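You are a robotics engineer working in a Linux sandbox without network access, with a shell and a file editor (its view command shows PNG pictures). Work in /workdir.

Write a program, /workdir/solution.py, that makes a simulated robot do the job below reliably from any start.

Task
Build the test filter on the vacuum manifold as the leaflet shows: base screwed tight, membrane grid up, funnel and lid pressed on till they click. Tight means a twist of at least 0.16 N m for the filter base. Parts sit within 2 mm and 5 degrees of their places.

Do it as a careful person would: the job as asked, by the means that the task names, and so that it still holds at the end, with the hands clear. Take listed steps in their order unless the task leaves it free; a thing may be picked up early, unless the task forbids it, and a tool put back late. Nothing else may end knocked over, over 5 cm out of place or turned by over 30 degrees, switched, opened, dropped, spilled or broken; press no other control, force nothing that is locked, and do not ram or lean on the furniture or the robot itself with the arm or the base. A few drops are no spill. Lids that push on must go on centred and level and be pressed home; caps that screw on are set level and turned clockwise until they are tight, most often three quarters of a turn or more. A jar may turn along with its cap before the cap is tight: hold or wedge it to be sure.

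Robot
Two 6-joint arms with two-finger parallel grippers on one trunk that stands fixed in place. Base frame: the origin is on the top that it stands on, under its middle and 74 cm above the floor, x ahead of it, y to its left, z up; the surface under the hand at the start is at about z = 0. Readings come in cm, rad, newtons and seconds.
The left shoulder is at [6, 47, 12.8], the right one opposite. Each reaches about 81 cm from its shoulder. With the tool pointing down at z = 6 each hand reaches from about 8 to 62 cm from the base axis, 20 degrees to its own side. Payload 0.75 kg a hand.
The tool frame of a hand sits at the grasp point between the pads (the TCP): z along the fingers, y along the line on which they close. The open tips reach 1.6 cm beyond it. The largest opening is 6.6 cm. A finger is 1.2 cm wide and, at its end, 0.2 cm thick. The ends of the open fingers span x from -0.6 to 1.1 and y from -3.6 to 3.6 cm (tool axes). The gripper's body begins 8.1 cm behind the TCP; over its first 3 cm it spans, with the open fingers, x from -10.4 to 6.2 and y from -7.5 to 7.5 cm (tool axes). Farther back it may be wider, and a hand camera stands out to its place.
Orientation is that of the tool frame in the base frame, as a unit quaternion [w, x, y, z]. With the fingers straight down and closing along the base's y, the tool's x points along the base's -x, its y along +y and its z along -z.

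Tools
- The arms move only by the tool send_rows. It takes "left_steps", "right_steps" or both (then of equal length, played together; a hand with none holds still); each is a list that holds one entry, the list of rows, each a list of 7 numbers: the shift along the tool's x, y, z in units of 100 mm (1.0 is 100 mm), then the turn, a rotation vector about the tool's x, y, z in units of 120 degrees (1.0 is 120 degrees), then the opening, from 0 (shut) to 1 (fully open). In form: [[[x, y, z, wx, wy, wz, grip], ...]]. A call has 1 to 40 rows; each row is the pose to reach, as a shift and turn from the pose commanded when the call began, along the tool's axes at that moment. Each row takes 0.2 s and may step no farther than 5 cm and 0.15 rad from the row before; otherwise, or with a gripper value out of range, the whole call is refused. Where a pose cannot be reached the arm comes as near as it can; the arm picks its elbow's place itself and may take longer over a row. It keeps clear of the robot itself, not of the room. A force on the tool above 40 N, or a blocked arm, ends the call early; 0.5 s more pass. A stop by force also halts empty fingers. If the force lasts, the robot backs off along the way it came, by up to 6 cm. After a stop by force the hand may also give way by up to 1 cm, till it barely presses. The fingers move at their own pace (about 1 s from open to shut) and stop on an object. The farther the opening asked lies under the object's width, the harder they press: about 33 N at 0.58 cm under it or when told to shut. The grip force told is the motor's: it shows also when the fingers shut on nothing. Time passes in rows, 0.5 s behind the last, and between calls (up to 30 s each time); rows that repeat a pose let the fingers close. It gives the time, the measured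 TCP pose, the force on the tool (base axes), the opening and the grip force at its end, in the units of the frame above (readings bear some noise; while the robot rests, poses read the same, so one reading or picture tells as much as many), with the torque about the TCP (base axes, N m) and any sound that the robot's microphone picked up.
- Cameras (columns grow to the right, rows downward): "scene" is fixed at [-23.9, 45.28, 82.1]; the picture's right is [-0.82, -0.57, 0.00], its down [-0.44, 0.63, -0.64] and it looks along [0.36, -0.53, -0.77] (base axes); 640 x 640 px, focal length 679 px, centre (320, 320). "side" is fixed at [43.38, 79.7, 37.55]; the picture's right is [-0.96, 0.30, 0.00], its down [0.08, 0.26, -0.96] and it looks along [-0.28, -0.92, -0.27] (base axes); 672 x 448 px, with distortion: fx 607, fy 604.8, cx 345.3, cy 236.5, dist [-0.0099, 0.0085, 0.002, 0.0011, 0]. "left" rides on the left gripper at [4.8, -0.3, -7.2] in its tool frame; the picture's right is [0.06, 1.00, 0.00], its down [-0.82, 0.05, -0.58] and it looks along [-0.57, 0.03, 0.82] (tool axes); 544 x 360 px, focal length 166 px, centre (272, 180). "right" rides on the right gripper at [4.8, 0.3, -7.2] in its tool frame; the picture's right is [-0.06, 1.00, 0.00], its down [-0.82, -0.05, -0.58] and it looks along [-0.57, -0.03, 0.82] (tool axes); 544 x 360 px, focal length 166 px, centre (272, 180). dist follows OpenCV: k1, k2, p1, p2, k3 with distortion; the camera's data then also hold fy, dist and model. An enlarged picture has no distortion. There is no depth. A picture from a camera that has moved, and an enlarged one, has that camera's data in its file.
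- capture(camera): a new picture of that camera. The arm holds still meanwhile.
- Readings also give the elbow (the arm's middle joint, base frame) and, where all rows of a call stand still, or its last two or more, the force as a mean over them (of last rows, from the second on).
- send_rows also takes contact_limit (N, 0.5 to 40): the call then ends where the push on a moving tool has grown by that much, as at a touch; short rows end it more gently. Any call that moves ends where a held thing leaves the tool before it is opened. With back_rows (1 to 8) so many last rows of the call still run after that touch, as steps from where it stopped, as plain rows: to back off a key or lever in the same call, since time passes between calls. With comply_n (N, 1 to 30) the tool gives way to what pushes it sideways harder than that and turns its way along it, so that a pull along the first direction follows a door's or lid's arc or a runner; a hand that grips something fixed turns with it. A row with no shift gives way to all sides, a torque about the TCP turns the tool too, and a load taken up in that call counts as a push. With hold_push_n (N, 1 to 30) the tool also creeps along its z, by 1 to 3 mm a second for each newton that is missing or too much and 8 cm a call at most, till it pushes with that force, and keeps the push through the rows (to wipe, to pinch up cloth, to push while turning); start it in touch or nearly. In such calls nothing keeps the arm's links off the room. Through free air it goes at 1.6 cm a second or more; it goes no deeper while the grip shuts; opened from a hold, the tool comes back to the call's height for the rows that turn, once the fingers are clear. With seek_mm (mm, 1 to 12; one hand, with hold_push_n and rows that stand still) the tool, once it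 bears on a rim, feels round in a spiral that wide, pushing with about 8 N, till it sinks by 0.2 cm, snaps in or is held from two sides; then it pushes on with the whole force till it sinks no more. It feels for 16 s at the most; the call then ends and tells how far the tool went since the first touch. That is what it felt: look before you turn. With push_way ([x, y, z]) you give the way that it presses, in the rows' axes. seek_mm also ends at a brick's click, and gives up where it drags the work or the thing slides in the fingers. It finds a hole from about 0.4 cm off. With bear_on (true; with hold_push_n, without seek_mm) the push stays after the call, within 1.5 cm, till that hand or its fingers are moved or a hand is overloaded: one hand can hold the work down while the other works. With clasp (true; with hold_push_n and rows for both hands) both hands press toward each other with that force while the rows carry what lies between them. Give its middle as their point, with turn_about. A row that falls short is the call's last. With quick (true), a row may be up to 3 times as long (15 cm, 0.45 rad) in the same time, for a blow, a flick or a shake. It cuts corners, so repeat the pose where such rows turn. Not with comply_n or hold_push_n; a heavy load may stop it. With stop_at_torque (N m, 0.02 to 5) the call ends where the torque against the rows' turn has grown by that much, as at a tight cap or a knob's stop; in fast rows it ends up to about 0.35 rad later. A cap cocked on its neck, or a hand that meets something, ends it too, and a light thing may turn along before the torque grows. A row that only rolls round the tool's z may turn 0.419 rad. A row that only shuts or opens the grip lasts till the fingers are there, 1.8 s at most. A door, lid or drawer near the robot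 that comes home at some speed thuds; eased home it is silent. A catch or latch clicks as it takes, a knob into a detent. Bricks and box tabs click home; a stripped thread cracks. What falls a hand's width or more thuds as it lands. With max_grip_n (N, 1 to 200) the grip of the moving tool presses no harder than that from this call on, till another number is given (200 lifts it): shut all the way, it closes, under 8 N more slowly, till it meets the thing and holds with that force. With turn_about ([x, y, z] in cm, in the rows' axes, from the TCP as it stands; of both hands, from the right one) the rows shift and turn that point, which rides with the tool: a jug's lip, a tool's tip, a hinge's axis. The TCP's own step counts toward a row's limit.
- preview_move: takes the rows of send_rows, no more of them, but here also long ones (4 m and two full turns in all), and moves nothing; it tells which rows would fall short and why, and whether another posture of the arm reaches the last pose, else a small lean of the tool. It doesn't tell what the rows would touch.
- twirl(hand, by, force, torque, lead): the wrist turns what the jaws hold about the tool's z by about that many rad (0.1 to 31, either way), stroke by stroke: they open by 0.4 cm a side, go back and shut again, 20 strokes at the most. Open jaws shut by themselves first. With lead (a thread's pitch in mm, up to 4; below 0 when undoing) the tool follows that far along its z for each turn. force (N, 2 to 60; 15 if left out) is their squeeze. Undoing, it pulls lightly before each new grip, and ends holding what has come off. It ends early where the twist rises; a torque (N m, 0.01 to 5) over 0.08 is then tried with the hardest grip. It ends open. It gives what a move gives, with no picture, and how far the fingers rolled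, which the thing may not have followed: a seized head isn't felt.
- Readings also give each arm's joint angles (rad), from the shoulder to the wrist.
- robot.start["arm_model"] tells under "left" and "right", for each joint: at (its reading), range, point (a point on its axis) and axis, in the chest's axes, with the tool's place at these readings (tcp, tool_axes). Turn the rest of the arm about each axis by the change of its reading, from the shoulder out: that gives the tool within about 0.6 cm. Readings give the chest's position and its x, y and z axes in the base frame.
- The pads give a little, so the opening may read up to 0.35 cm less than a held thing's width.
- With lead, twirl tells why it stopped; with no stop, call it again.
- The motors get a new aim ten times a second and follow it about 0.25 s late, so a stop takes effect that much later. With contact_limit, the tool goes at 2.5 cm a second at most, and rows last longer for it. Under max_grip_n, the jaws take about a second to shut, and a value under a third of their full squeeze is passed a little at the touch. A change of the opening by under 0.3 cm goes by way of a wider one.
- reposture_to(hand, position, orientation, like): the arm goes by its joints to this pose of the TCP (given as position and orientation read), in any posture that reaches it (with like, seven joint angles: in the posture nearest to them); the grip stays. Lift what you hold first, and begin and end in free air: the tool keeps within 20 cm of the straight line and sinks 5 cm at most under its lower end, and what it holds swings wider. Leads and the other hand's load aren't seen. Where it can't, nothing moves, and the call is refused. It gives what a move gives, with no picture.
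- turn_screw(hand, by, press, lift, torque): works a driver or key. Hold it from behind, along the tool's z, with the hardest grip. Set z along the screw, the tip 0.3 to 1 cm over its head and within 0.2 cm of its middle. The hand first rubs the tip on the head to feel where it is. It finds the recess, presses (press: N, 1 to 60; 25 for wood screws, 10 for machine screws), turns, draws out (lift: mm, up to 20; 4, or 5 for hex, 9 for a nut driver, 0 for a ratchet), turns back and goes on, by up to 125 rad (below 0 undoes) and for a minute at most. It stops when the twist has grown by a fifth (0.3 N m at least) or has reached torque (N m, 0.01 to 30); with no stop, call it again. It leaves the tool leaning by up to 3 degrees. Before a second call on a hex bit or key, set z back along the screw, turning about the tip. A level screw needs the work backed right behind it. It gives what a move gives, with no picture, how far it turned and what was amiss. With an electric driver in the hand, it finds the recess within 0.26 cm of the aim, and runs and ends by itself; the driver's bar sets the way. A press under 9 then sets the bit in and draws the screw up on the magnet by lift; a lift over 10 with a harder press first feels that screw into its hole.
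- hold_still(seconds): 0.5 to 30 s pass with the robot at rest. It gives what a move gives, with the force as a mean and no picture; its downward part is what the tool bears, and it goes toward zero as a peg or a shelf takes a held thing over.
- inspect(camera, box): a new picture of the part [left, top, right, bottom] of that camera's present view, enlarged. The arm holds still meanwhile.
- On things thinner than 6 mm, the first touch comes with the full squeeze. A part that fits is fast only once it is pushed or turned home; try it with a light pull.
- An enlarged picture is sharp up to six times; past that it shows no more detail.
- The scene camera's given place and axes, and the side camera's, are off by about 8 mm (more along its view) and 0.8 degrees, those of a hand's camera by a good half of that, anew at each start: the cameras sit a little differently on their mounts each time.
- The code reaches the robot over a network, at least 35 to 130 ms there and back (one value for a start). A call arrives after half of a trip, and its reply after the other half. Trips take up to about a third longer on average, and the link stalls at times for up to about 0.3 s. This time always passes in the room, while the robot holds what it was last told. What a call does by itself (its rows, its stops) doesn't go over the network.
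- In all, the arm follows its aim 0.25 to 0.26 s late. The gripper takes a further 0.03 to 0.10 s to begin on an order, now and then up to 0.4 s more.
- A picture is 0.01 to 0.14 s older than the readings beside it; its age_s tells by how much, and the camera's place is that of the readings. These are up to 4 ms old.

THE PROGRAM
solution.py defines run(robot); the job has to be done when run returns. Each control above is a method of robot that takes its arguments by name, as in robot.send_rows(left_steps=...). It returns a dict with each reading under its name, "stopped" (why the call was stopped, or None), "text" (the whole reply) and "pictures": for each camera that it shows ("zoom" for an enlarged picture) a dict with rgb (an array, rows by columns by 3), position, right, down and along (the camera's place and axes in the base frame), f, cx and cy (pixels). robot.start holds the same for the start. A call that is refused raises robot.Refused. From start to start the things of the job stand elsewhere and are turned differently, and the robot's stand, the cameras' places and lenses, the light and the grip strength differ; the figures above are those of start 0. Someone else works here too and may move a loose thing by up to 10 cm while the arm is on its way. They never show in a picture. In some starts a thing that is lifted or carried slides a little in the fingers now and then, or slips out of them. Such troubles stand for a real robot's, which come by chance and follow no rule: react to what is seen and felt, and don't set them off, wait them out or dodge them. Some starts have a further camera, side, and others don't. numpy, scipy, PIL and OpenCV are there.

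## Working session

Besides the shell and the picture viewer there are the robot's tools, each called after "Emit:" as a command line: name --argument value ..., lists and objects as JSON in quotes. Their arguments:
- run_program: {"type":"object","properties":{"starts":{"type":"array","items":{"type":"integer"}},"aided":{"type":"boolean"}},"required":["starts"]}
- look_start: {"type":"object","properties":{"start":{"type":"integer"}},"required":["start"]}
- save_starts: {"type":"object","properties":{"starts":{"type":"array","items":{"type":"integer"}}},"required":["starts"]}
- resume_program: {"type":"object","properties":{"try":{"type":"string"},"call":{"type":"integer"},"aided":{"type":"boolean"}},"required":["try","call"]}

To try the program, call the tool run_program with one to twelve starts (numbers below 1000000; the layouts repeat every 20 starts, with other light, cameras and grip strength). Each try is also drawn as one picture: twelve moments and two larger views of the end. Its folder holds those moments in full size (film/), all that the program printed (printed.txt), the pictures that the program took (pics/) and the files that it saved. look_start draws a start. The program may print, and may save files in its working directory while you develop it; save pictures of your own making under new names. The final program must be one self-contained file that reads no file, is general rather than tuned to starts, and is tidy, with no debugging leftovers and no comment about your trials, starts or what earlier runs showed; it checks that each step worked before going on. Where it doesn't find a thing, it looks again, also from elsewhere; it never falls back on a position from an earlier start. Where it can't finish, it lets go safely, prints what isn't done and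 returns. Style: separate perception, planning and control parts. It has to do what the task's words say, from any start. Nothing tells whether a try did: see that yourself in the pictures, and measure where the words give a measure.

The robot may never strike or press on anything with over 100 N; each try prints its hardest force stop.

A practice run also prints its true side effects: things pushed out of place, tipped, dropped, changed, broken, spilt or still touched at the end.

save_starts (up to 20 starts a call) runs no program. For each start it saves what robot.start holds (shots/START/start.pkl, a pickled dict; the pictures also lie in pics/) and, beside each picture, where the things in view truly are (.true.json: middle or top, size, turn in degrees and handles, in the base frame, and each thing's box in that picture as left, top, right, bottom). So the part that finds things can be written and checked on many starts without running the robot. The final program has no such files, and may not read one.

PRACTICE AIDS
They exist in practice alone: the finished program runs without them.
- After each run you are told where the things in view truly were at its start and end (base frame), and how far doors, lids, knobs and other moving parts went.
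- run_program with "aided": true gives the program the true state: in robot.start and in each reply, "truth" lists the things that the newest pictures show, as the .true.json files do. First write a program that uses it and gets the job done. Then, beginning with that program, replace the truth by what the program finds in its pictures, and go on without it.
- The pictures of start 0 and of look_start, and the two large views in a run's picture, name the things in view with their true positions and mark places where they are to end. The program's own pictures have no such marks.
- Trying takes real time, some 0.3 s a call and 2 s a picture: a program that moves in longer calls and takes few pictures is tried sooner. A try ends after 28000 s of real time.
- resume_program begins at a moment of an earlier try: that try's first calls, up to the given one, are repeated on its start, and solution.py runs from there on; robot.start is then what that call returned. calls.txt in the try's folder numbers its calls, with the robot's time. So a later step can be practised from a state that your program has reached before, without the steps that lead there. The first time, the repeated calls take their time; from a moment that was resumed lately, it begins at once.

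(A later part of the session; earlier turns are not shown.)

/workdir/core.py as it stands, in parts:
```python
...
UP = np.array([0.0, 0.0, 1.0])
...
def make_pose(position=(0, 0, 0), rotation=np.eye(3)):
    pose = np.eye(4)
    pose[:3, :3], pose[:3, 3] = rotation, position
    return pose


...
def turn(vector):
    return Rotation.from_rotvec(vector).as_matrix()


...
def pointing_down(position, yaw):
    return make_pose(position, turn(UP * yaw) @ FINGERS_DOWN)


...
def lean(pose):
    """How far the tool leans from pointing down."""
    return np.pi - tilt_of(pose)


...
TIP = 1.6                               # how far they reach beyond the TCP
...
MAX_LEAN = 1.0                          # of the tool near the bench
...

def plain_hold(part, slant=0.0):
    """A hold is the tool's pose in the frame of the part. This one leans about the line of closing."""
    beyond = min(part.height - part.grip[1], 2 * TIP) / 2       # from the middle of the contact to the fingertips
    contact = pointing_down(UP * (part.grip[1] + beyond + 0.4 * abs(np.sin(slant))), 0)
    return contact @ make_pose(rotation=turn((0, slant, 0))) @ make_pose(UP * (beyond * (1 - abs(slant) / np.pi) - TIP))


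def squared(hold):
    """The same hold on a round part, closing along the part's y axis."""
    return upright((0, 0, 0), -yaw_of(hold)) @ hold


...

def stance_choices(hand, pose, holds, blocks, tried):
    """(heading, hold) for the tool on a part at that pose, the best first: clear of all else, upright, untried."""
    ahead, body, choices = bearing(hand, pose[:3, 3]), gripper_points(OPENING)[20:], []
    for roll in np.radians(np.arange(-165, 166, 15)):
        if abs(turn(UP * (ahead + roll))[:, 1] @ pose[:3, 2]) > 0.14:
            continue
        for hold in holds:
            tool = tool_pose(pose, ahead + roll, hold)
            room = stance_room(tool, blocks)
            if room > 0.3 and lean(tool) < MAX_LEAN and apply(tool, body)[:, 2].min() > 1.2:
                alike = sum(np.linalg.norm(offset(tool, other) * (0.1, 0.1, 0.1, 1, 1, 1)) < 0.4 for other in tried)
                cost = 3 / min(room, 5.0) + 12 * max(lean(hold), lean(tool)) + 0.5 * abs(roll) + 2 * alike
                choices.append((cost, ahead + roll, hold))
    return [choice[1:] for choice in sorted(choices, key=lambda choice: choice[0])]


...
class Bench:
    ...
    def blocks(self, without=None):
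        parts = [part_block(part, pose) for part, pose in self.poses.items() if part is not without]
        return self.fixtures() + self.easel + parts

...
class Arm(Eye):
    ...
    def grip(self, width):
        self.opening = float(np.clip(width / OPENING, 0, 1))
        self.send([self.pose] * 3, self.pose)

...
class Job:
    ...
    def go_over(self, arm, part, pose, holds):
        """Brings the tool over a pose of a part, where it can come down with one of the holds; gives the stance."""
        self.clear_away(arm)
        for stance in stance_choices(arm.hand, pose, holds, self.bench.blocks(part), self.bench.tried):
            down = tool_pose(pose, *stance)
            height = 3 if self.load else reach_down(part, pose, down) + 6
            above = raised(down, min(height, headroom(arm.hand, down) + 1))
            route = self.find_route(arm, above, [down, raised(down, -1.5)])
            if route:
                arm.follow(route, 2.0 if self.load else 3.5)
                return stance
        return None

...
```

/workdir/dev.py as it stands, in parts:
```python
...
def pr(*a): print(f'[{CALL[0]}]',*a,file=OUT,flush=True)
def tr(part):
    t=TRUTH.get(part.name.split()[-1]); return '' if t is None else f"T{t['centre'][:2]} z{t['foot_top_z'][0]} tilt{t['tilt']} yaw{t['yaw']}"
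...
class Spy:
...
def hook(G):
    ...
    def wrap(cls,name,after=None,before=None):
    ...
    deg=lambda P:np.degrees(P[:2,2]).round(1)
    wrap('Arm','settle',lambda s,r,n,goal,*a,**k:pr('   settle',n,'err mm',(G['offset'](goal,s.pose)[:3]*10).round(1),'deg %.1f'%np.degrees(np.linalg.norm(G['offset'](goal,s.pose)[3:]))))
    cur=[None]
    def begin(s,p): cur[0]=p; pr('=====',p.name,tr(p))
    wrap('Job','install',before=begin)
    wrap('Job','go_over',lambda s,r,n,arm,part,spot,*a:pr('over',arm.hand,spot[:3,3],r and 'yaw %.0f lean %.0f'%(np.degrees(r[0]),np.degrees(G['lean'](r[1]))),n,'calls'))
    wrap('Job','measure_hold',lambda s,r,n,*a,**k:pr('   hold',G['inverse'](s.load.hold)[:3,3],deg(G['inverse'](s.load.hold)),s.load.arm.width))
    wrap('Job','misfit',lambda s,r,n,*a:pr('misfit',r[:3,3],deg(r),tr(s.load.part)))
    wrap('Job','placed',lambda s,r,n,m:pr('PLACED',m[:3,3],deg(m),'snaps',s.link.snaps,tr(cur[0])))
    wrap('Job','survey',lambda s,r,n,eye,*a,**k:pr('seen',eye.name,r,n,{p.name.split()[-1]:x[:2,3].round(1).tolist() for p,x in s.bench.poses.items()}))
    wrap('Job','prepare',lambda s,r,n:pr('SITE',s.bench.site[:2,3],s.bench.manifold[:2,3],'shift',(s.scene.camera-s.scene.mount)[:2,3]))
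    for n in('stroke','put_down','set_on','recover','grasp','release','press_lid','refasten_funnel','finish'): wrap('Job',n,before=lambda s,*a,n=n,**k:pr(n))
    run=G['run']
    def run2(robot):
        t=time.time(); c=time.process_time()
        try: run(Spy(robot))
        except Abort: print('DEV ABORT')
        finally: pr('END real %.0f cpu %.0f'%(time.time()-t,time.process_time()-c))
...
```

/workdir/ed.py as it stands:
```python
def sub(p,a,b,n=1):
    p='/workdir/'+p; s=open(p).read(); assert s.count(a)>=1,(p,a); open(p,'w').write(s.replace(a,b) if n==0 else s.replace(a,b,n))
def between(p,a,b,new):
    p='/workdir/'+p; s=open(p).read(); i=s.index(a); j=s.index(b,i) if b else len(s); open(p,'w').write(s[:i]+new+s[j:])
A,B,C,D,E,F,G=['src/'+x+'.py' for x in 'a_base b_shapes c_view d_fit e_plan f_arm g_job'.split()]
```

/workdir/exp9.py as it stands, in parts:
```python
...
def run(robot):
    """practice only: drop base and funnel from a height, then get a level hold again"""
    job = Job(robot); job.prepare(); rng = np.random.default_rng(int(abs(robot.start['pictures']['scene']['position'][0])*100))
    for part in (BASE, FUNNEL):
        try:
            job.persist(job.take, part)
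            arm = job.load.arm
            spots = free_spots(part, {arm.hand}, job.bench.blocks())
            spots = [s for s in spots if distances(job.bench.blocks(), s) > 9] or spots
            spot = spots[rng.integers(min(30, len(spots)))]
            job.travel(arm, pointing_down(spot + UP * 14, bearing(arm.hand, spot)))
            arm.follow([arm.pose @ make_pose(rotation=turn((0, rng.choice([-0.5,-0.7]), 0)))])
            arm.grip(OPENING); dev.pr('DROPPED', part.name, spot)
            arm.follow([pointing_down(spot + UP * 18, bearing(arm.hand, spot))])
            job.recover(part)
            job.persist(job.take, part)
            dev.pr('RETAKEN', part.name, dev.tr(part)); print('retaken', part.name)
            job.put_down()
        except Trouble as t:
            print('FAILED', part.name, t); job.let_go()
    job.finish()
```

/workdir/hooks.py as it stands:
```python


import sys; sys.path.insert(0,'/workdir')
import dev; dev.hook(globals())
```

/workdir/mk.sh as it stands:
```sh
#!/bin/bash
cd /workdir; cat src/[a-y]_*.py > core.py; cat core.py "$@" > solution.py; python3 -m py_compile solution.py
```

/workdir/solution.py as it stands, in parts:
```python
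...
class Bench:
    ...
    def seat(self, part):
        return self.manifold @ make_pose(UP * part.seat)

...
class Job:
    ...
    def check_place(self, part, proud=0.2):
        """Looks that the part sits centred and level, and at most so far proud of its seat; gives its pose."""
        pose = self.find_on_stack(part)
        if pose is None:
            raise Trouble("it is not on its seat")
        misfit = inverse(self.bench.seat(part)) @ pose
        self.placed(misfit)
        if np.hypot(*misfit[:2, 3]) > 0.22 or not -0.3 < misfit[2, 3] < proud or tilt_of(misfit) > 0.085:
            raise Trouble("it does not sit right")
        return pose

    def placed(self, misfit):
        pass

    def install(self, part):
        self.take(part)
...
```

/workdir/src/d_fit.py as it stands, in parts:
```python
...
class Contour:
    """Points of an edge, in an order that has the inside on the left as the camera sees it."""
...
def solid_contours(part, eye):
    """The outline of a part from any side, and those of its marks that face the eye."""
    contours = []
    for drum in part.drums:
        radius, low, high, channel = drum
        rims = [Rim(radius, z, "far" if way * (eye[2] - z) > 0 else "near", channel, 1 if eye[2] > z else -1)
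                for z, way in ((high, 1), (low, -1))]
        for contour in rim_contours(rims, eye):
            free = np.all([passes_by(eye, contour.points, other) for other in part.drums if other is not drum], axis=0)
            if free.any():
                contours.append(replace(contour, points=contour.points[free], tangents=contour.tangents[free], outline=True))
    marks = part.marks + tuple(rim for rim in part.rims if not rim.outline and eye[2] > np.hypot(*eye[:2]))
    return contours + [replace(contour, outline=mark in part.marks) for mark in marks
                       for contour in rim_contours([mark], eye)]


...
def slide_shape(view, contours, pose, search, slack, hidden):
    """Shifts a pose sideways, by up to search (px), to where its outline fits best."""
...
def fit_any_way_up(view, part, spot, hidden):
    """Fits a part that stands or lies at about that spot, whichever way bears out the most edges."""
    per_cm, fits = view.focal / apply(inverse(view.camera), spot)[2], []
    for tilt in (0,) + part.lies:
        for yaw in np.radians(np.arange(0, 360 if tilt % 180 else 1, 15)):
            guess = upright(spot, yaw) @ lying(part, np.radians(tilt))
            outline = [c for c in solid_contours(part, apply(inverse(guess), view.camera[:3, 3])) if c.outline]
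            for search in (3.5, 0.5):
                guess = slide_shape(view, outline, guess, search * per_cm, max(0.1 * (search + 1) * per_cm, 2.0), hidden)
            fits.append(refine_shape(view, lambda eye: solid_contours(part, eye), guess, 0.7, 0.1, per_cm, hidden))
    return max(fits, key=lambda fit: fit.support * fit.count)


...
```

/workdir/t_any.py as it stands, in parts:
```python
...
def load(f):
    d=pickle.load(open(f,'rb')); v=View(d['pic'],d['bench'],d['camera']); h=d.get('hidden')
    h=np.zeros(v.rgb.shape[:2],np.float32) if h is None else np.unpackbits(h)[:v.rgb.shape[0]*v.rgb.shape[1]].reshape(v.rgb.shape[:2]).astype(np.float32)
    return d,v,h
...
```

```bash
cd /workdir; for s in 8 11; do echo "== $s"; W=170 ./lg runs/031_start$s 'DROPPED|RETAKEN|over |  hold' | sed -n '/DROPPED filter funnel/,$p' | head -48; done; n=$(grep -an "held thing left" runs/031_start3/log.txt | head -1 | cut -d: -f1); sed -n "$((n-22)),$((n))p" runs/031_start3/log.txt | cut -c1-170
```

```text
== 8
[541] DROPPED filter funnel [  9. -28.   0.]
[567] over right [  9.53 -25.63   2.57] yaw 81 lean 90 2 calls
[598]    hold [-6.39 -0.01  0.8 ] [57.3  0.1] 5.62
[598] put_down
[600] over right [  8. -29.   0.] yaw 84 lean 3 2 calls
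[634] over right [  8.45 -25.28   2.42] yaw 84 lean 90 2 calls
[665]    hold [-6.38 -0.04  0.75] [57.3  0.2] 5.63
[665] put_down
[667] over right [ 15. -30.   0.] yaw 62 lean 3 2 calls
[699] over right [ 16.77 -26.36   2.61] yaw 62 lean 90 2 calls
[730]    hold [-6.45  0.03  0.84] [57.3 -0.1] 5.61
[730] put_down
[732] over right [ 10. -19.   0.] yaw 67 lean 2 2 calls
[770] over right [ 11.5  -15.43   2.4 ] yaw 65 lean 90 3 calls
[803]    hold [-6.44  0.11  0.72] [57.3 -0.9] 5.62
[803] put_down
[805] over right [ 18. -30.   0.] yaw 55 lean 2 2 calls
[851] over right [ 20.22 -26.59   2.66] yaw 55 lean 90 2 calls
[881]    hold [-6.41  0.02  0.73] [57.3 -0.1] 5.6
[881] put_down
[883] over right [ 11. -22.   0.] yaw 64 lean 2 2 calls
[918] over right [ 12.72 -18.58   2.44] yaw 62 lean 90 3 calls
[949]    hold [-6.48  0.06  0.86] [57.3 -0.5] 5.64
[949] put_down
[951] over right [ 12. -25.   0.] yaw 75 lean 2 2 calls
[986] over right [ 12.95 -21.28   2.44] yaw 75 lean 90 2 calls
[1021]    hold [-6.44  0.01  0.8 ] [57.3 -0.1] 5.61
[1021] put_down
[1023] over right [ 14. -27.   0.] yaw 68 lean 2 2 calls
[1056] over right [ 15.38 -23.48   2.45] yaw 68 lean 90 2 calls
[1088]    hold [-6.51 -0.05  0.78] [57.3  0.6] 5.64
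[1088] put_down
[1090] CALL   STOP stopped in row 8 (right hand): the held thing left the tool; the commanded pose is now the measured one  [12.98, -29.32, 15.02] [0.1, 1.4, 3.5] [-0.18,
[1090] !!! go_over stopped in row 8 (right hand): the held thing left the tool; the commanded pose is now the measured one
[1116] over right [ 13.53 -24.87   2.61] yaw 71 lean 90 2 calls
[1147]    hold [-6.5  -0.06  0.72] [57.3  0.5] 5.63
[1147] put_down
[1149] over right [9. 3. 0.] yaw 162 lean 2 2 calls
[1191] over right [5.78 2.83 2.7 ] yaw 0 lean 90 2 calls
[1228]    hold [ 6.4  -0.03  0.74] [-57.3   0.5] 5.62
[1228] put_down
[1230] CALL   STOP stopped in row 12 (right hand): the held thing left the tool; the commanded pose is now the measured one  [10.51, 0.5, 7.38] [0.4, 2.6, 1.2] [-0.19, -0
[1230] !!! go_over stopped in row 12 (right hand): the held thing left the tool; the commanded pose is now the measured one
[1234] CALL    ['heard: thud'] [10.47, 0.34, 7.67] [0.2, -4.3, -3.9] [0.24, -0.09, 0.02] 6.62
[1501] END real 1132 cpu 206
== 11
[545] DROPPED filter funnel [26. 26.  0.]
[573] over left [27.1  23.4   2.13] yaw -63 lean 90 3 calls
[605]    hold [-6.5   0.11  0.67] [57.3 -0.6] 5.63
[605] put_down
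[607] over left [12. 21.  0.] yaw -92 lean 3 2 calls
[642] over left [12.32 16.58  2.26] yaw -93 lean 90 3 calls
[678]    hold [-6.48  0.12  0.83] [57.3 -0.8] 5.61
[678] put_down
[680] over left [20. 22.  0.] yaw -61 lean 2 2 calls
[715] over left [21.17 17.78  2.2 ] yaw -63 lean 90 2 calls
[753]    hold [-6.48 -0.01  0.76] [57.3  0.3] 5.6
[753] put_down
[755] over left [23. 22.  0.] yaw -56 lean 2 2 calls
[789] over left [25.04 18.5   2.42] yaw -56 lean 90 2 calls
[826]    hold [-6.4  -0.05  0.87] [57.3  0.8] 5.65
[826] put_down
[828] over left [17. 23.  0.] yaw -65 lean 2 2 calls
[876] over left [18.62 18.89  2.22] yaw -66 lean 90 2 calls
[913]    hold [-6.47  0.01  0.79] [57.3  0.1] 5.61
[913] put_down
[915] over left [14. 23.  0.] yaw -72 lean 2 2 calls
[947] over left [15.49 18.91  2.46] yaw -71 lean 90 2 calls
[984]    hold [-6.39  0.    0.9 ] [57.3  0.1] 5.61
[984] put_down
[986] over left [25. 24.  0.] yaw -50 lean 2 2 calls
[1019] over left [27.1  20.59  2.24] yaw -51 lean 90 2 calls
[1054]    hold [-6.38 -0.03  0.72] [57.3  0.4] 5.62
[1054] put_down
[1056] over left [28. 24.  0.] yaw -46 lean 2 2 calls
[1091] over left [30.29 20.75  2.19] yaw -47 lean 90 2 calls
[1123]    hold [-6.46  0.08  0.87] [57.3 -0.5] 5.6
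[1123] put_down
[1125] over left [22. 25.  0.] yaw -54 lean 2 2 calls
[1172] over left [24.09 21.27  2.16] yaw -55 lean 90 2 calls
[1204]    hold [-6.47  0.05  0.63] [57.3 -0.2] 5.6
[1204] put_down
[1206] over left [25. 27.  0.] yaw -46 lean 3 2 calls
[1241] over left [26.6 23.   2.2] yaw -49 lean 90 2 calls
[1279]    hold [-6.49  0.03  0.72] [57.3  0. ] 5.59
[1279] put_down
[1281] over left [28. 27.  0.] yaw -42 lean 2 2 calls
[1318] over left [30.17 23.94  2.23] yaw -44 lean 90 2 calls
[1355]    hold [-6.46 -0.04  0.83] [57.3  0.7] 5.6
[1355] put_down
[1357] over left [28. 30.  0.] yaw -38 lean 2 2 calls
[1392] over left [30.42 27.15  2.15] yaw -39 lean 90 2 calls
[1428]    hold [-6.48  0.02  0.75] [57.3  0.1] 5.58
[1428] put_down
[515]       . l 1 [11.16, 27.34, 7.23] [-0.3, -0.2, 6.4] [0.29, 0.03, -0.03] 6.61
[516]       . l 1 [11.22, 27.28, 6.76] [-0.2, -0.5, 5.8] [0.25, 0.09, 0.01] 6.61
[517]       . l 1 [11.33, 27.37, 6.27] [0.5, -0.1, 5.6] [0.21, 0.16, 0.01] 6.61
[517]    settle 4 err mm [1.1 0.3 2.8] deg 0.4
[518]    f135_funnel_aim sup 0.94 n 165 pos [12.84 21.33  2.57] d [ 0.05 -0.05 -0.  ] tilt [-85.4 -22.3] T[11.1, 24.2] z-1.0 tilt90 yaw13.0
[519]       . l 1 [11.13, 27.35, 5.75] [0.5, -0.6, 6.3] [0.23, 0.02, -0.03] 6.61
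[520]       . l 1 [11.27, 27.33, 5.22] [-1.2, -2.0, 5.5] [0.26, 0.0, -0.03] 6.61
[521]       . l 1 [11.33, 27.31, 4.72] [-0.1, -1.4, 5.6] [0.21, 0.03, -0.02] 6.61
[522]       . l 1 [11.3, 27.46, 4.13] [0.6, -1.2, 5.6] [0.26, 0.1, -0.05] 6.61
[523]       . l 1 [11.26, 27.37, 3.74] [0.7, -1.4, 5.4] [0.25, 0.06, -0.04] 6.61
[524]       . l 1 [11.28, 27.3, 3.55] [1.5, -0.8, 6.2] [0.25, 0.07, -0.03] 6.61
[524]    settle 6 err mm [ 0.2 -0.7 -0.3] deg 0.1
[525]    f136_funnel_aim sup 0.56 n 149 pos [12.83 21.27  2.57] d [-0.01 -0.06 -0.  ] tilt [-85.4 -22.4] T[11.1, 24.2] z-1.0 tilt90 yaw13.0
[526]       . l 3 [11.27, 27.33, 3.51] [1.5, -1.9, 11.7] [0.17, 0.07, 0.01] 5.63
[527]       . l 1 [11.09, 27.79, 3.56] [0.6, -1.4, -6.6] [-0.35, -0.07, 0.0] 5.63
[528]       . l 1 [11.23, 27.72, 3.89] [-1.0, -0.2, -8.7] [-0.2, -0.11, 0.0] 5.63
[529]       . l 1 [11.27, 27.38, 4.6] [2.0, 0.5, -8.6] [-0.19, -0.04, -0.02] 5.62
[530]       . l 1 [11.26, 27.34, 5.33] [-0.3, -0.4, -9.3] [-0.17, -0.1, -0.03] 5.62
[530]    settle 4 err mm [-0.1  0.1 -1.8] deg 0.6
[531]    f137_funnel_measure_hold sup 0.54 n 146 pos [12.9  21.27  4.28] d [ 0.09 -0.02 -0.03] tilt [-84.9 -21.5] T[11.2, 24.2] z0.3 tilt86 yaw14.0
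[531]    hold [-6.37 -0.02  0.81] [57.3  0.4] 5.62
[531] put_down
[533] CALL   STOP stopped in row 4 (left hand): the held thing left the tool; the commanded pose is now the measured one  [11.24, 28.17, 7.1] [-0.8, 7.6, 1.4] [0.24, 0.1,
```

```bash
cd /workdir; python3 - <<'E'
from ed import *
between(E,'def plain_hold(','def squared(','''def plain_hold(part, slant=0.0):
    """A hold is the tool's pose in the frame of the part. This one leans about the line of closing."""
    beyond = min(part.height - part.grip[1], 2 * TIP) / 2       # from the middle of the contact to the fingertips
    balance = max(part.grip[1] - 2, 0) * (1 - np.cos(slant))    # a tall part that lies is held nearer to its middle
    contact = pointing_down(UP * (part.grip[1] + beyond + 0.4 * abs(np.sin(slant)) - balance), 0)
    forward = beyond * (1 - abs(slant) / np.pi) - TIP
    return contact @ make_pose(rotation=turn((0, slant, 0))) @ make_pose(UP * forward)


''')
sub(E,'def stance_choices(hand, pose, holds, blocks, tried):','def stance_choices(hand, pose, holds, blocks, tried, best_roll):')
sub(E,'''                cost = 3 / min(room, 5.0) + 12 * max(lean(hold), lean(tool)) + 0.5 * abs(roll) + 2 * alike
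                choices.append((cost, ahead + roll, hold))''','''                cost = 3 / min(room, 5.0) + 12 * max(lean(hold), lean(tool)) + 0.5 * abs(abs(roll) - best_roll)
                choices.append((cost + 2 * alike, ahead + roll, hold))''')
sub(G,'''        for stance in stance_choices(arm.hand, pose, holds, self.bench.blocks(part), self.bench.tried):
''','''        # A part that is laid on its side goes across the arm: the wrist then reaches it from both ends.
        roll = 1.4 if self.load and lean(self.load.hold) > MAX_LEAN else 0.0
        for stance in stance_choices(arm.hand, pose, holds, self.bench.blocks(part), self.bench.tried, roll):
''')
E
sed -i 's/for part in (BASE, FUNNEL):/for part in (FUNNEL, FUNNEL):/' exp9.py; sed -i 's/^    job = Job(robot); /    dev.LIMIT[0]=1000; job = Job(robot); /' exp9.py; ./mk.sh exp9.py hooks.py
```

```text
(no output)
```

Emit:
run_program --starts '[3,8,11,15]' --aided true

```text
start 3: the program ran to its end; ended at 328 s after 434 calls; force stops 0; side effects: none; picture: runs/032_start3/film.png
truly, at the start (base frame, cm): support disc middle [30.8, 11.8, 0.5], turned 0.0 degrees; membrane ring middle [12.6, -25.7, 0.5], turned 63.0 degrees; filter base middle [29.6, -10.3, 1.8], turned -116.0 degrees; filter funnel middle [9.5, 32.3, 3.8], turned 40.0 degrees; vented lid middle [0.6, 20.4, 1.3], turned -17.0 degrees; leaflet middle [48.9, -1.4, 13.3], turned -89.0 degrees
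truly, at the end (base frame, cm): support disc middle [30.8, 11.8, 0.5], turned 0.0 degrees; membrane ring middle [12.6, -25.7, 0.5], turned 63.0 degrees; filter base middle [29.6, -10.3, 1.8], turned -116.0 degrees; filter funnel middle [17.6, 23.3, 3.8], turned -114.0 degrees; vented lid middle [0.6, 20.4, 1.3], turned -17.0 degrees
retaken filter funnel
retaken filter funnel

start 8: the program ran to its end; ended at 398 s after 518 calls; force stops 0; side effects: none; picture: runs/032_start8/film.png
truly, at the start (base frame, cm): support disc middle [7.1, -10.0, 0.5], turned 51.0 degrees; membrane ring middle [18.5, -21.1, 0.5], turned 75.0 degrees; filter base middle [29.5, -31.5, 1.8], turned -149.0 degrees; filter funnel middle [21.9, 22.3, 3.8], turned 18.0 degrees; vented lid middle [9.5, 14.9, 1.3], turned -28.0 degrees; leaflet middle [39.1, 2.0, 13.3], turned -88.0 degrees
truly, at the end (base frame, cm): support disc middle [7.1, -10.0, 0.5], turned 51.0 degrees; membrane ring middle [18.5, -21.1, 0.5], turned 75.0 degrees; filter base middle [29.5, -31.5, 1.8], turned -149.0 degrees; filter funnel middle [11.3, -28.8, 3.8], turned 151.0 degrees; vented lid middle [9.5, 14.9, 1.3], turned -28.0 degrees
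retaken filter funnel
retaken filter funnel

start 11: the program ran to its end; ended at 216 s after 284 calls; force stops 0; side effects: none; picture: runs/032_start11/film.png
truly, at the start (base frame, cm): support disc middle [2.9, 24.9, 0.5], turned -144.0 degrees; membrane ring middle [15.5, -18.4, 0.5], turned -47.0 degrees; filter base middle [33.1, -4.1, 1.8], turned 162.0 degrees; filter funnel middle [3.4, 12.0, 3.8], turned 160.0 degrees; vented lid middle [17.8, 36.9, 1.3], turned 104.0 degrees; leaflet middle [50.1, 8.3, 13.3], turned -88.0 degrees
truly, at the end (base frame, cm): support disc middle [2.9, 24.9, 0.5], turned -144.0 degrees; membrane ring middle [15.5, -18.4, 0.5], turned -47.0 degrees; filter base middle [33.1, -4.1, 1.8], turned 162.0 degrees; filter funnel middle [30.6, 10.0, 3.8], turned -180.0 degrees; vented lid middle [17.8, 36.9, 1.3], turned 104.0 degrees
retaken filter funnel
retaken filter funnel

start 15: the program ran to its end; ended at 509 s after 676 calls; force stops 0; side effects: none; picture: runs/032_start15/film.png
truly, at the start (base frame, cm): support disc middle [19.9, 12.5, 0.5], turned 85.0 degrees; membrane ring middle [9.0, -8.5, 0.5], turned -27.0 degrees; filter base middle [17.2, -22.3, 1.8], turned 120.0 degrees; filter funnel middle [0.5, 29.7, 3.8], turned -40.0 degrees; vented lid middle [8.9, 12.8, 1.3], turned -94.0 degrees; leaflet middle [43.3, 6.9, 13.3], turned -79.0 degrees
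truly, at the end (base frame, cm): support disc middle [19.9, 12.5, 0.5], turned 85.0 degrees; membrane ring middle [9.0, -8.5, 0.5], turned -27.0 degrees; filter base middle [17.2, -22.3, 1.8], turned 120.0 degrees; filter funnel middle [32.3, -24.0, 3.8], turned -45.0 degrees; vented lid middle [8.9, 12.8, 1.3], turned -94.0 degrees
retaken filter funnel
retaken filter funnel
```

```bash
cd /workdir; for s in 3 8 11 15; do echo "== $s"; W=130 ./lg runs/032_start$s 'DROPPED|RETAKEN|over ' | grep -av put_down | sed -n '/DROPPED filter funnel/,$p' | head -24; done
```

```text
== 3
[76] DROPPED filter funnel [17. 26.  0.]
[100] over left [19.4  21.42 -0.1 ] yaw -77 lean 0 2 calls
[127] RETAKEN filter funnel T[18.9, 20.8] z1.9 tilt0 yaw55.0
[129] over left [24. 22.  0.] yaw -54 lean 1 2 calls
[163] over left [24.11 21.78 -0.12] yaw -54 lean 0 2 calls
[196] CALL    ['heard: thud'] [24.92, 22.83, 14.5] [0.7, -1.4, 1.6] [0.25, 0.14, 0.0] 6.6
[196] DROPPED filter funnel [25. 23.  0.]
[223] over left [26.79 20.84  2.8 ] yaw -52 lean 90 2 calls
[259] over left [12. 22.  0.] yaw -2 lean 3 2 calls
[294] over left [15.47 21.94  3.04] yaw -189 lean 50 2 calls
[346] over left [27. 22.  0.] yaw -65 lean 50 10 calls
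[379] over left [27.22 21.72  0.56] yaw -50 lean 0 2 calls
[406] RETAKEN filter funnel T[26.6, 22.4] z1.7 tilt0 yaw-101.0
[408] over left [18. 24.  0.] yaw -62 lean 1 2 calls
[434] END real 550 cpu 40
== 8
[158] DROPPED filter funnel [  8. -28.   0.]
[185] over right [  8.6  -24.74   2.57] yaw 83 lean 90 2 calls
[218] over right [  8. -21.   0.] yaw 11 lean 2 2 calls
[254] over right [ 11.46 -19.92   2.61] yaw 184 lean 50 2 calls
[295] over right [  9. -24.   0.] yaw 83 lean 50 2 calls
[329] over right [  9.1  -23.63   0.05] yaw 82 lean 0 2 calls
[368] RETAKEN filter funnel T[8.9, -23.7] z1.8 tilt0 yaw161.0
[370] over right [ 10. -27.   0.] yaw 79 lean 0 2 calls
[403] over right [  9.89 -26.78  -0.11] yaw 79 lean 0 2 calls
[436] DROPPED filter funnel [ 10. -28.   0.]
[461] over right [ 11.32 -22.39  -0.11] yaw 78 lean 0 2 calls
[491] RETAKEN filter funnel T[10.7, -22.5] z1.9 tilt0 yaw158.0
[493] over right [ 12. -29.   0.] yaw 72 lean 0 2 calls
[518] END real 678 cpu 49
== 11
[71] DROPPED filter funnel [28. 23.  0.]
[96] over left [30.65 18.34 -1.57] yaw -49 lean 0 2 calls
[124] RETAKEN filter funnel T[30.8, 20.3] z1.6 tilt1 yaw-176.0
[126] over left [30.  6.  0.] yaw -60 lean 0 2 calls
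[162] over left [30.27  5.45 -1.11] yaw -60 lean 0 2 calls
[201] DROPPED filter funnel [28. 23.  0.]
[226] over left [30.64 18.51 -1.15] yaw -49 lean 0 2 calls
[255] RETAKEN filter funnel T[31.2, 20.4] z1.8 tilt1 yaw-169.0
[257] over left [30.  9.  0.] yaw -58 lean 0 2 calls
[284] END real 345 cpu 29
== 15
[158] DROPPED filter funnel [ 27. -26.   0.]
[188] over right [ 31.61 -19.06   3.43] yaw 47 lean 90 2 calls
[223] over right [ 27. -19.   0.] yaw -22 lean 2 2 calls
[260] over right [ 23.73 -17.56   2.7 ] yaw -16 lean 50 2 calls
[298] over right [ 29. -21.   0.] yaw 49 lean 49 3 calls
[332] over right [ 29.3  -20.79   1.16] yaw 48 lean 0 2 calls
[368] RETAKEN filter funnel T[29.0, -20.8] z1.7 tilt1 yaw61.0
[370] over right [ 26. -22.   0.] yaw 51 lean 0 2 calls
[404] over right [ 23.86 -21.41   1.12] yaw 25 lean 0 2 calls
[438] DROPPED filter funnel [ 29. -27.   0.]
[466] over right [ 40.   -30.63   3.16] yaw 41 lean 90 2 calls
[506] over right [ 25. -25.   0.] yaw -26 lean 2 2 calls
[545] over right [ 21.72 -23.45   2.7 ] yaw -19 lean 50 2 calls
[581] over right [ 29. -24.   0.] yaw 45 lean 49 3 calls
[615] over right [ 29.3  -23.81   1.12] yaw 45 lean 0 2 calls
[648] RETAKEN filter funnel T[29.1, -23.7] z1.7 tilt1 yaw-56.0
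[650] over right [ 32. -23.   0.] yaw 58 lean 0 2 calls
[676] END real 876 cpu 64
```

```bash
cd /workdir; python3 - <<'E'
from ed import *
sub(G,'''        self.placed(misfit)
''','')
sub(G,'''    def placed(self, misfit):
        pass

''','')
sub('dev.py','''    wrap('Job','placed',lambda s,r,n,m:pr('PLACED',m[:3,3],deg(m),'snaps',s.link.snaps,tr(cur[0])))
''','''    def placed(s,r,n,part):
        m=None if r is None else G['inverse'](s.bench.seat(part))@r
        pr('PLACED',*(['none'] if m is None else [m[:3,3],deg(m)]),'snaps',s.link.snaps,tr(part))
    wrap('Job','find_on_stack',placed)
''')
sub(D,'''                contours.append(replace(contour, points=contour.points[free], tangents=contour.tangents[free], outline=True))
''','''                contours.append(Contour(contour.points[free], contour.tangents[free], channel, contour.inside))
''')
sub(D,'''                guess = slide_shape(view, outline, guess, search * per_cm, max(0.1 * (search + 1) * per_cm, 2.0), hidden)
''','''                slack = max(0.1 * (search + 1) * per_cm, 2.0)
                guess = slide_shape(view, outline, guess, search * per_cm, slack, hidden)
''')
E
./mk.sh hooks.py; awk 'length>120{print FILENAME":"FNR": "length}' src/*.py; grep -n "solid_contours" -A16 src/d_fit.py | sed -n 1,18p; (cd /tmp/sm && python3 -c "import runpy; runpy.run_path('/workdir/solution.py')")
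```

```text
src/e_plan.py:153: 121
68:def solid_contours(part, eye):
69-    """The outline of a part from any side, and those of its marks that face the eye."""
70-    contours = []
71-    for drum in part.drums:
72-        radius, low, high, channel = drum
73-        rims = [Rim(radius, z, "far" if way * (eye[2] - z) > 0 else "near", channel, 1 if eye[2] > z else -1)
74-                for z, way in ((high, 1), (low, -1))]
75-        for contour in rim_contours(rims, eye):
76-            free = np.all([passes_by(eye, contour.points, other) for other in part.drums if other is not drum], axis=0)
77-            if free.any():
78-                contours.append(Contour(contour.points[free], contour.tangents[free], channel, contour.inside))
79-    marks = part.marks + tuple(rim for rim in part.rims if not rim.outline and eye[2] > np.hypot(*eye[:2]))
80-    return contours + [replace(contour, outline=mark in part.marks) for mark in marks
81-                       for contour in rim_contours([mark], eye)]
82-
83-
84-def plate_contours():
--
```

Emit:
run_program --starts '[128,135,136,137,138,139,140,141,142,143,144,145]' --aided true

```text
start 128: the program ran to its end; ended at 606 s after 653 calls; force stops 0; side effects: none; picture: runs/033_start128/film.png
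truly, at the start (base frame, cm): support disc middle [7.1, -10.0, 0.5], turned 51.0 degrees; membrane ring middle [18.5, -21.1, 0.5], turned 75.0 degrees; filter base middle [29.5, -31.5, 1.8], turned -149.0 degrees; filter funnel middle [22.0, 22.3, 3.8], turned 17.0 degrees; vented lid middle [9.5, 14.9, 1.3], turned -28.0 degrees; leaflet middle [39.1, 2.0, 13.3], turned -88.0 degrees
truly, at the end (base frame, cm): support disc middle [18.0, -5.1, 11.2], turned 71.0 degrees; membrane ring middle [17.9, -5.0, 11.6], turned 12.0 degrees; filter base middle [18.0, -5.0, 9.3], turned 137.0 degrees; filter funnel middle [18.0, -5.0, 14.5], turned -103.0 degrees; vented lid middle [18.0, -5.0, 18.8], turned -28.0 degrees
The filter is built.

start 135: the program ran to its end; ended at 666 s after 755 calls; force stops 0; side effects: none; picture: runs/033_start135/film.png
truly, at the start (base frame, cm): support disc middle [19.9, 12.5, 0.5], turned 85.0 degrees; membrane ring middle [9.0, -8.5, 0.5], turned -27.0 degrees; filter base middle [17.2, -22.2, 1.8], turned 120.0 degrees; filter funnel middle [0.4, 29.7, 3.8], turned -39.0 degrees; vented lid middle [8.9, 12.8, 1.3], turned -94.0 degrees; leaflet middle [43.3, 7.0, 13.3], turned -79.0 degrees
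truly, at the end (base frame, cm): support disc middle [18.0, -5.1, 11.2], turned 33.0 degrees; membrane ring middle [18.0, -5.0, 11.6], turned -12.0 degrees; filter base middle [18.0, -5.0, 9.3], turned 52.0 degrees; filter funnel middle [18.0, -5.0, 14.5], turned -128.0 degrees; vented lid middle [18.0, -5.0, 18.8], turned -80.0 degrees
The filter is built.

start 136: the program ran to its end; ended at 565 s after 618 calls; force stops 0; side effects: none; picture: runs/033_start136/film.png
truly, at the start (base frame, cm): support disc middle [28.0, 10.9, 0.5], turned 34.0 degrees; membrane ring middle [18.6, -24.1, 0.5], turned 106.0 degrees; filter base middle [27.0, -33.6, 1.8], turned 145.0 degrees; filter funnel middle [7.0, -11.0, 3.8], turned -91.0 degrees; vented lid middle [11.2, 9.9, 1.3], turned 48.0 degrees; leaflet middle [43.9, -14.9, 13.3], turned -86.0 degrees
truly, at the end (base frame, cm): support disc middle [18.0, -5.0, 11.2], turned -143.0 degrees; membrane ring middle [17.9, -5.0, 11.6], turned 41.0 degrees; filter base middle [18.0, -5.0, 9.3], turned 96.0 degrees; filter funnel middle [18.0, -5.0, 14.5], turned -165.0 degrees; vented lid middle [18.0, -5.0, 18.8], turned -53.0 degrees; leaflet middle [43.9, -14.9, 13.3], turned -86.0 degrees
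The filter is built.

start 137: the program ran to its end; ended at 548 s after 597 calls; force stops 0; side effects: none; picture: runs/033_start137/film.png
truly, at the start (base frame, cm): support disc middle [26.0, 5.1, 0.5], turned -139.0 degrees; membrane ring middle [24.0, 13.6, 0.5], turned -40.0 degrees; filter base middle [4.7, 12.4, 1.8], turned 89.0 degrees; filter funnel middle [20.2, -19.2, 3.8], turned -136.0 degrees; vented lid middle [20.2, -8.8, 1.3], turned 90.0 degrees
truly, at the end (base frame, cm): support disc middle [12.0, 5.0, 11.2], turned -58.0 degrees; membrane ring middle [12.0, 5.0, 11.6], turned 24.0 degrees; filter base middle [12.0, 5.0, 9.3], turned 114.0 degrees; filter funnel middle [12.0, 5.0, 14.5], turned -68.0 degrees; vented lid middle [12.0, 5.0, 18.8], turned 151.0 degrees
The filter is built.

start 138: the program ran to its end; ended at 699 s after 804 calls; force stops 0; side effects: none; picture: runs/033_start138/film.png
truly, at the start (base frame, cm): support disc middle [9.2, -0.7, 0.5], turned 115.0 degrees; membrane ring middle [14.6, -35.0, 0.5], turned -112.0 degrees; filter base middle [2.3, -14.4, 1.8], turned -175.0 degrees; filter funnel middle [13.9, 19.0, 3.8], turned -79.0 degrees; vented lid middle [35.7, 28.7, 1.3], turned -179.0 degrees; leaflet middle [36.4, -1.8, 13.3], turned -99.0 degrees
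truly, at the end (base frame, cm): support disc middle [18.0, -5.0, 11.2], turned -34.0 degrees; membrane ring middle [18.0, -5.0, 11.6], turned -169.0 degrees; filter base middle [18.0, -5.0, 9.3], turned 43.0 degrees; filter funnel middle [18.0, -5.0, 14.5], turned 179.0 degrees; vented lid middle [18.0, -5.0, 18.8], turned 115.0 degrees
The filter is built.

start 139: the program ran to its end; ended at 701 s after 810 calls; force stops 2, the hardest at 65 N; side effects: none; picture: runs/033_start139/film.png
truly, at the start (base frame, cm): support disc middle [5.0, -14.6, 0.5], turned 107.0 degrees; membrane ring middle [24.3, 10.7, 0.5], turned -101.0 degrees; filter base middle [15.3, 12.8, 1.8], turned -94.0 degrees; filter funnel middle [23.4, -4.0, 3.8], turned 62.0 degrees; vented lid middle [30.6, -34.7, 1.3], turned 159.0 degrees
truly, at the end (base frame, cm): support disc middle [12.0, -5.0, 11.2], turned 54.0 degrees; membrane ring middle [12.0, -5.0, 11.6], turned 176.0 degrees; filter base middle [12.0, -5.0, 9.3], turned 66.0 degrees; filter funnel middle [12.0, -5.0, 14.5], turned 8.0 degrees; vented lid middle [12.0, -5.0, 18.8], turned 131.0 degrees
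filter base: stopped in row 5 (right hand): the force on the tool passed its limit at 59 N (the readings are from after the stop); the commanded pose is now the measured one
support disc: it is not seen clearly
support disc: it does not sit right
The filter is built.

start 140: the program ran to its end; ended at 688 s after 761 calls; force stops 0; side effects: none; picture: runs/033_start140/film.png
truly, at the start (base frame, cm): support disc middle [31.2, 22.1, 0.5], turned 89.0 degrees; membrane ring middle [16.1, -36.8, 0.5], turned -167.0 degrees; filter base middle [28.6, -19.2, 1.8], turned 140.0 degrees; filter funnel middle [28.5, 1.0, 3.8], turned 145.0 degrees; vented lid middle [10.1, 32.0, 1.3], turned 159.0 degrees; leaflet middle [51.2, -4.2, 13.3], turned -89.0 degrees
truly, at the end (base frame, cm): support disc middle [18.0, -5.0, 11.2], turned -43.0 degrees; membrane ring middle [18.0, -5.0, 11.6], turned 169.0 degrees; filter base middle [18.0, -5.0, 9.3], turned 87.0 degrees; filter funnel middle [18.0, -5.0, 14.5], turned 63.0 degrees; vented lid middle [18.0, -5.0, 18.8], turned 106.0 degrees
support disc: it is not seen clearly
The filter is built.

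start 141: the program ran to its end; ended at 668 s after 815 calls; force stops 0; side effects: none; picture: runs/033_start141/film.png
truly, at the start (base frame, cm): support disc middle [32.0, 16.6, 0.5], turned -159.0 degrees; membrane ring middle [6.0, -33.7, 0.5], turned -25.0 degrees; filter base middle [1.5, -14.9, 1.8], turned -6.0 degrees; filter funnel middle [19.5, 15.7, 3.8], turned 66.0 degrees; vented lid middle [0.2, 23.3, 1.3], turned -119.0 degrees; leaflet middle [43.5, -14.8, 13.3], turned -103.0 degrees
truly, at the end (base frame, cm): support disc middle [18.0, -5.0, 11.2], turned 158.0 degrees; membrane ring middle [18.0, -4.9, 11.6], turned -110.0 degrees; filter base middle [18.0, -5.0, 9.3], turned -144.0 degrees; filter funnel middle [18.0, -5.0, 14.5], turned 7.0 degrees; vented lid middle [18.0, -5.0, 18.8], turned -141.0 degrees; leaflet middle [43.5, -14.8, 13.3], turned -103.0 degrees
The filter is built.

start 142: the program ran to its end; ended at 636 s after 683 calls; force stops 0; side effects: none; picture: runs/033_start142/film.png
truly, at the start (base frame, cm): support disc middle [20.0, 6.1, 0.5], turned 104.0 degrees; membrane ring middle [8.5, 22.5, 0.5], turned 56.0 degrees; filter base middle [17.5, 21.3, 1.8], turned 28.0 degrees; filter funnel middle [7.7, -12.4, 3.8], turned -51.0 degrees; vented lid middle [22.4, -9.0, 1.3], turned 22.0 degrees
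truly, at the end (base frame, cm): support disc middle [12.0, 5.0, 11.2], turned -82.0 degrees; membrane ring middle [12.0, 5.0, 11.6], turned 100.0 degrees; filter base middle [12.0, 5.0, 9.3], turned 130.0 degrees; filter funnel middle [12.0, 5.0, 14.5], turned 6.0 degrees; vented lid middle [12.0, 5.0, 18.8], turned 101.0 degrees
membrane ring: stopped in row 10 (left hand): the held thing left the tool; the commanded pose is now the measured one
The filter is built.

start 143: the program ran to its end; ended at 581 s after 650 calls; force stops 0; side effects: none; picture: runs/033_start143/film.png
truly, at the start (base frame, cm): support disc middle [30.8, 11.8, 0.5], turned 0.0 degrees; membrane ring middle [12.6, -25.7, 0.5], turned 63.0 degrees; filter base middle [29.6, -10.3, 1.8], turned -116.0 degrees; filter funnel middle [9.5, 32.3, 3.8], turned 40.0 degrees; vented lid middle [0.6, 20.4, 1.3], turned -17.0 degrees; leaflet middle [48.9, -1.4, 13.3], turned -89.0 degrees
truly, at the end (base frame, cm): support disc middle [18.0, 5.0, 11.2], turned 107.0 degrees; membrane ring middle [18.0, 5.0, 11.6], turned 123.0 degrees; filter base middle [18.0, 5.0, 9.3], turned -45.0 degrees; filter funnel middle [18.0, 5.0, 14.5], turned 118.0 degrees; vented lid middle [18.0, 5.0, 18.8], turned 85.0 degrees
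support disc: stopped in row 14 (left hand): the held thing left the tool; the commanded pose is now the measured one
The filter is built.

start 144: the program ran to its end; ended at 482 s after 530 calls; force stops 0; side effects: none; picture: runs/033_start144/film.png
truly, at the start (base frame, cm): support disc middle [24.1, 39.6, 0.5], turned -73.0 degrees; membrane ring middle [5.7, -9.3, 0.5], turned 128.0 degrees; filter base middle [20.1, -17.1, 1.8], turned -146.0 degrees; filter funnel middle [9.1, 12.6, 3.8], turned 50.0 degrees; vented lid middle [16.2, 28.8, 1.3], turned 50.0 degrees
truly, at the end (base frame, cm): support disc middle [18.0, 5.0, 11.2], turned -56.0 degrees; membrane ring middle [18.0, 5.0, 11.6], turned -126.0 degrees; filter base middle [18.0, 5.0, 9.3], turned 85.0 degrees; filter funnel middle [18.0, 5.0, 14.5], turned 87.0 degrees; vented lid middle [18.0, 5.0, 18.8], turned 115.0 degrees
The filter is built.

start 145: the program ran to its end; ended at 751 s after 848 calls; force stops 0; side effects: none; picture: runs/033_start145/film.png
truly, at the start (base frame, cm): support disc middle [1.5, 8.7, 0.5], turned -96.0 degrees; membrane ring middle [25.8, -7.9, 0.5], turned -130.0 degrees; filter base middle [15.4, -15.4, 1.8], turned 73.0 degrees; filter funnel middle [3.7, -11.6, 3.8], turned -136.0 degrees; vented lid middle [24.7, 19.9, 1.3], turned 10.0 degrees; leaflet middle [47.2, -3.9, 13.3], turned -96.0 degrees
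truly, at the end (base frame, cm): support disc middle [18.0, 5.0, 11.2], turned -26.0 degrees; membrane ring middle [18.0, 5.0, 11.6], turned -156.0 degrees; filter base middle [18.0, 5.0, 9.3], turned 110.0 degrees; filter funnel middle [18.0, 5.0, 14.5], turned -57.0 degrees; vented lid middle [18.0, 5.0, 18.8], turned 53.0 degrees
filter base: it is not seen clearly
The filter is built.
```

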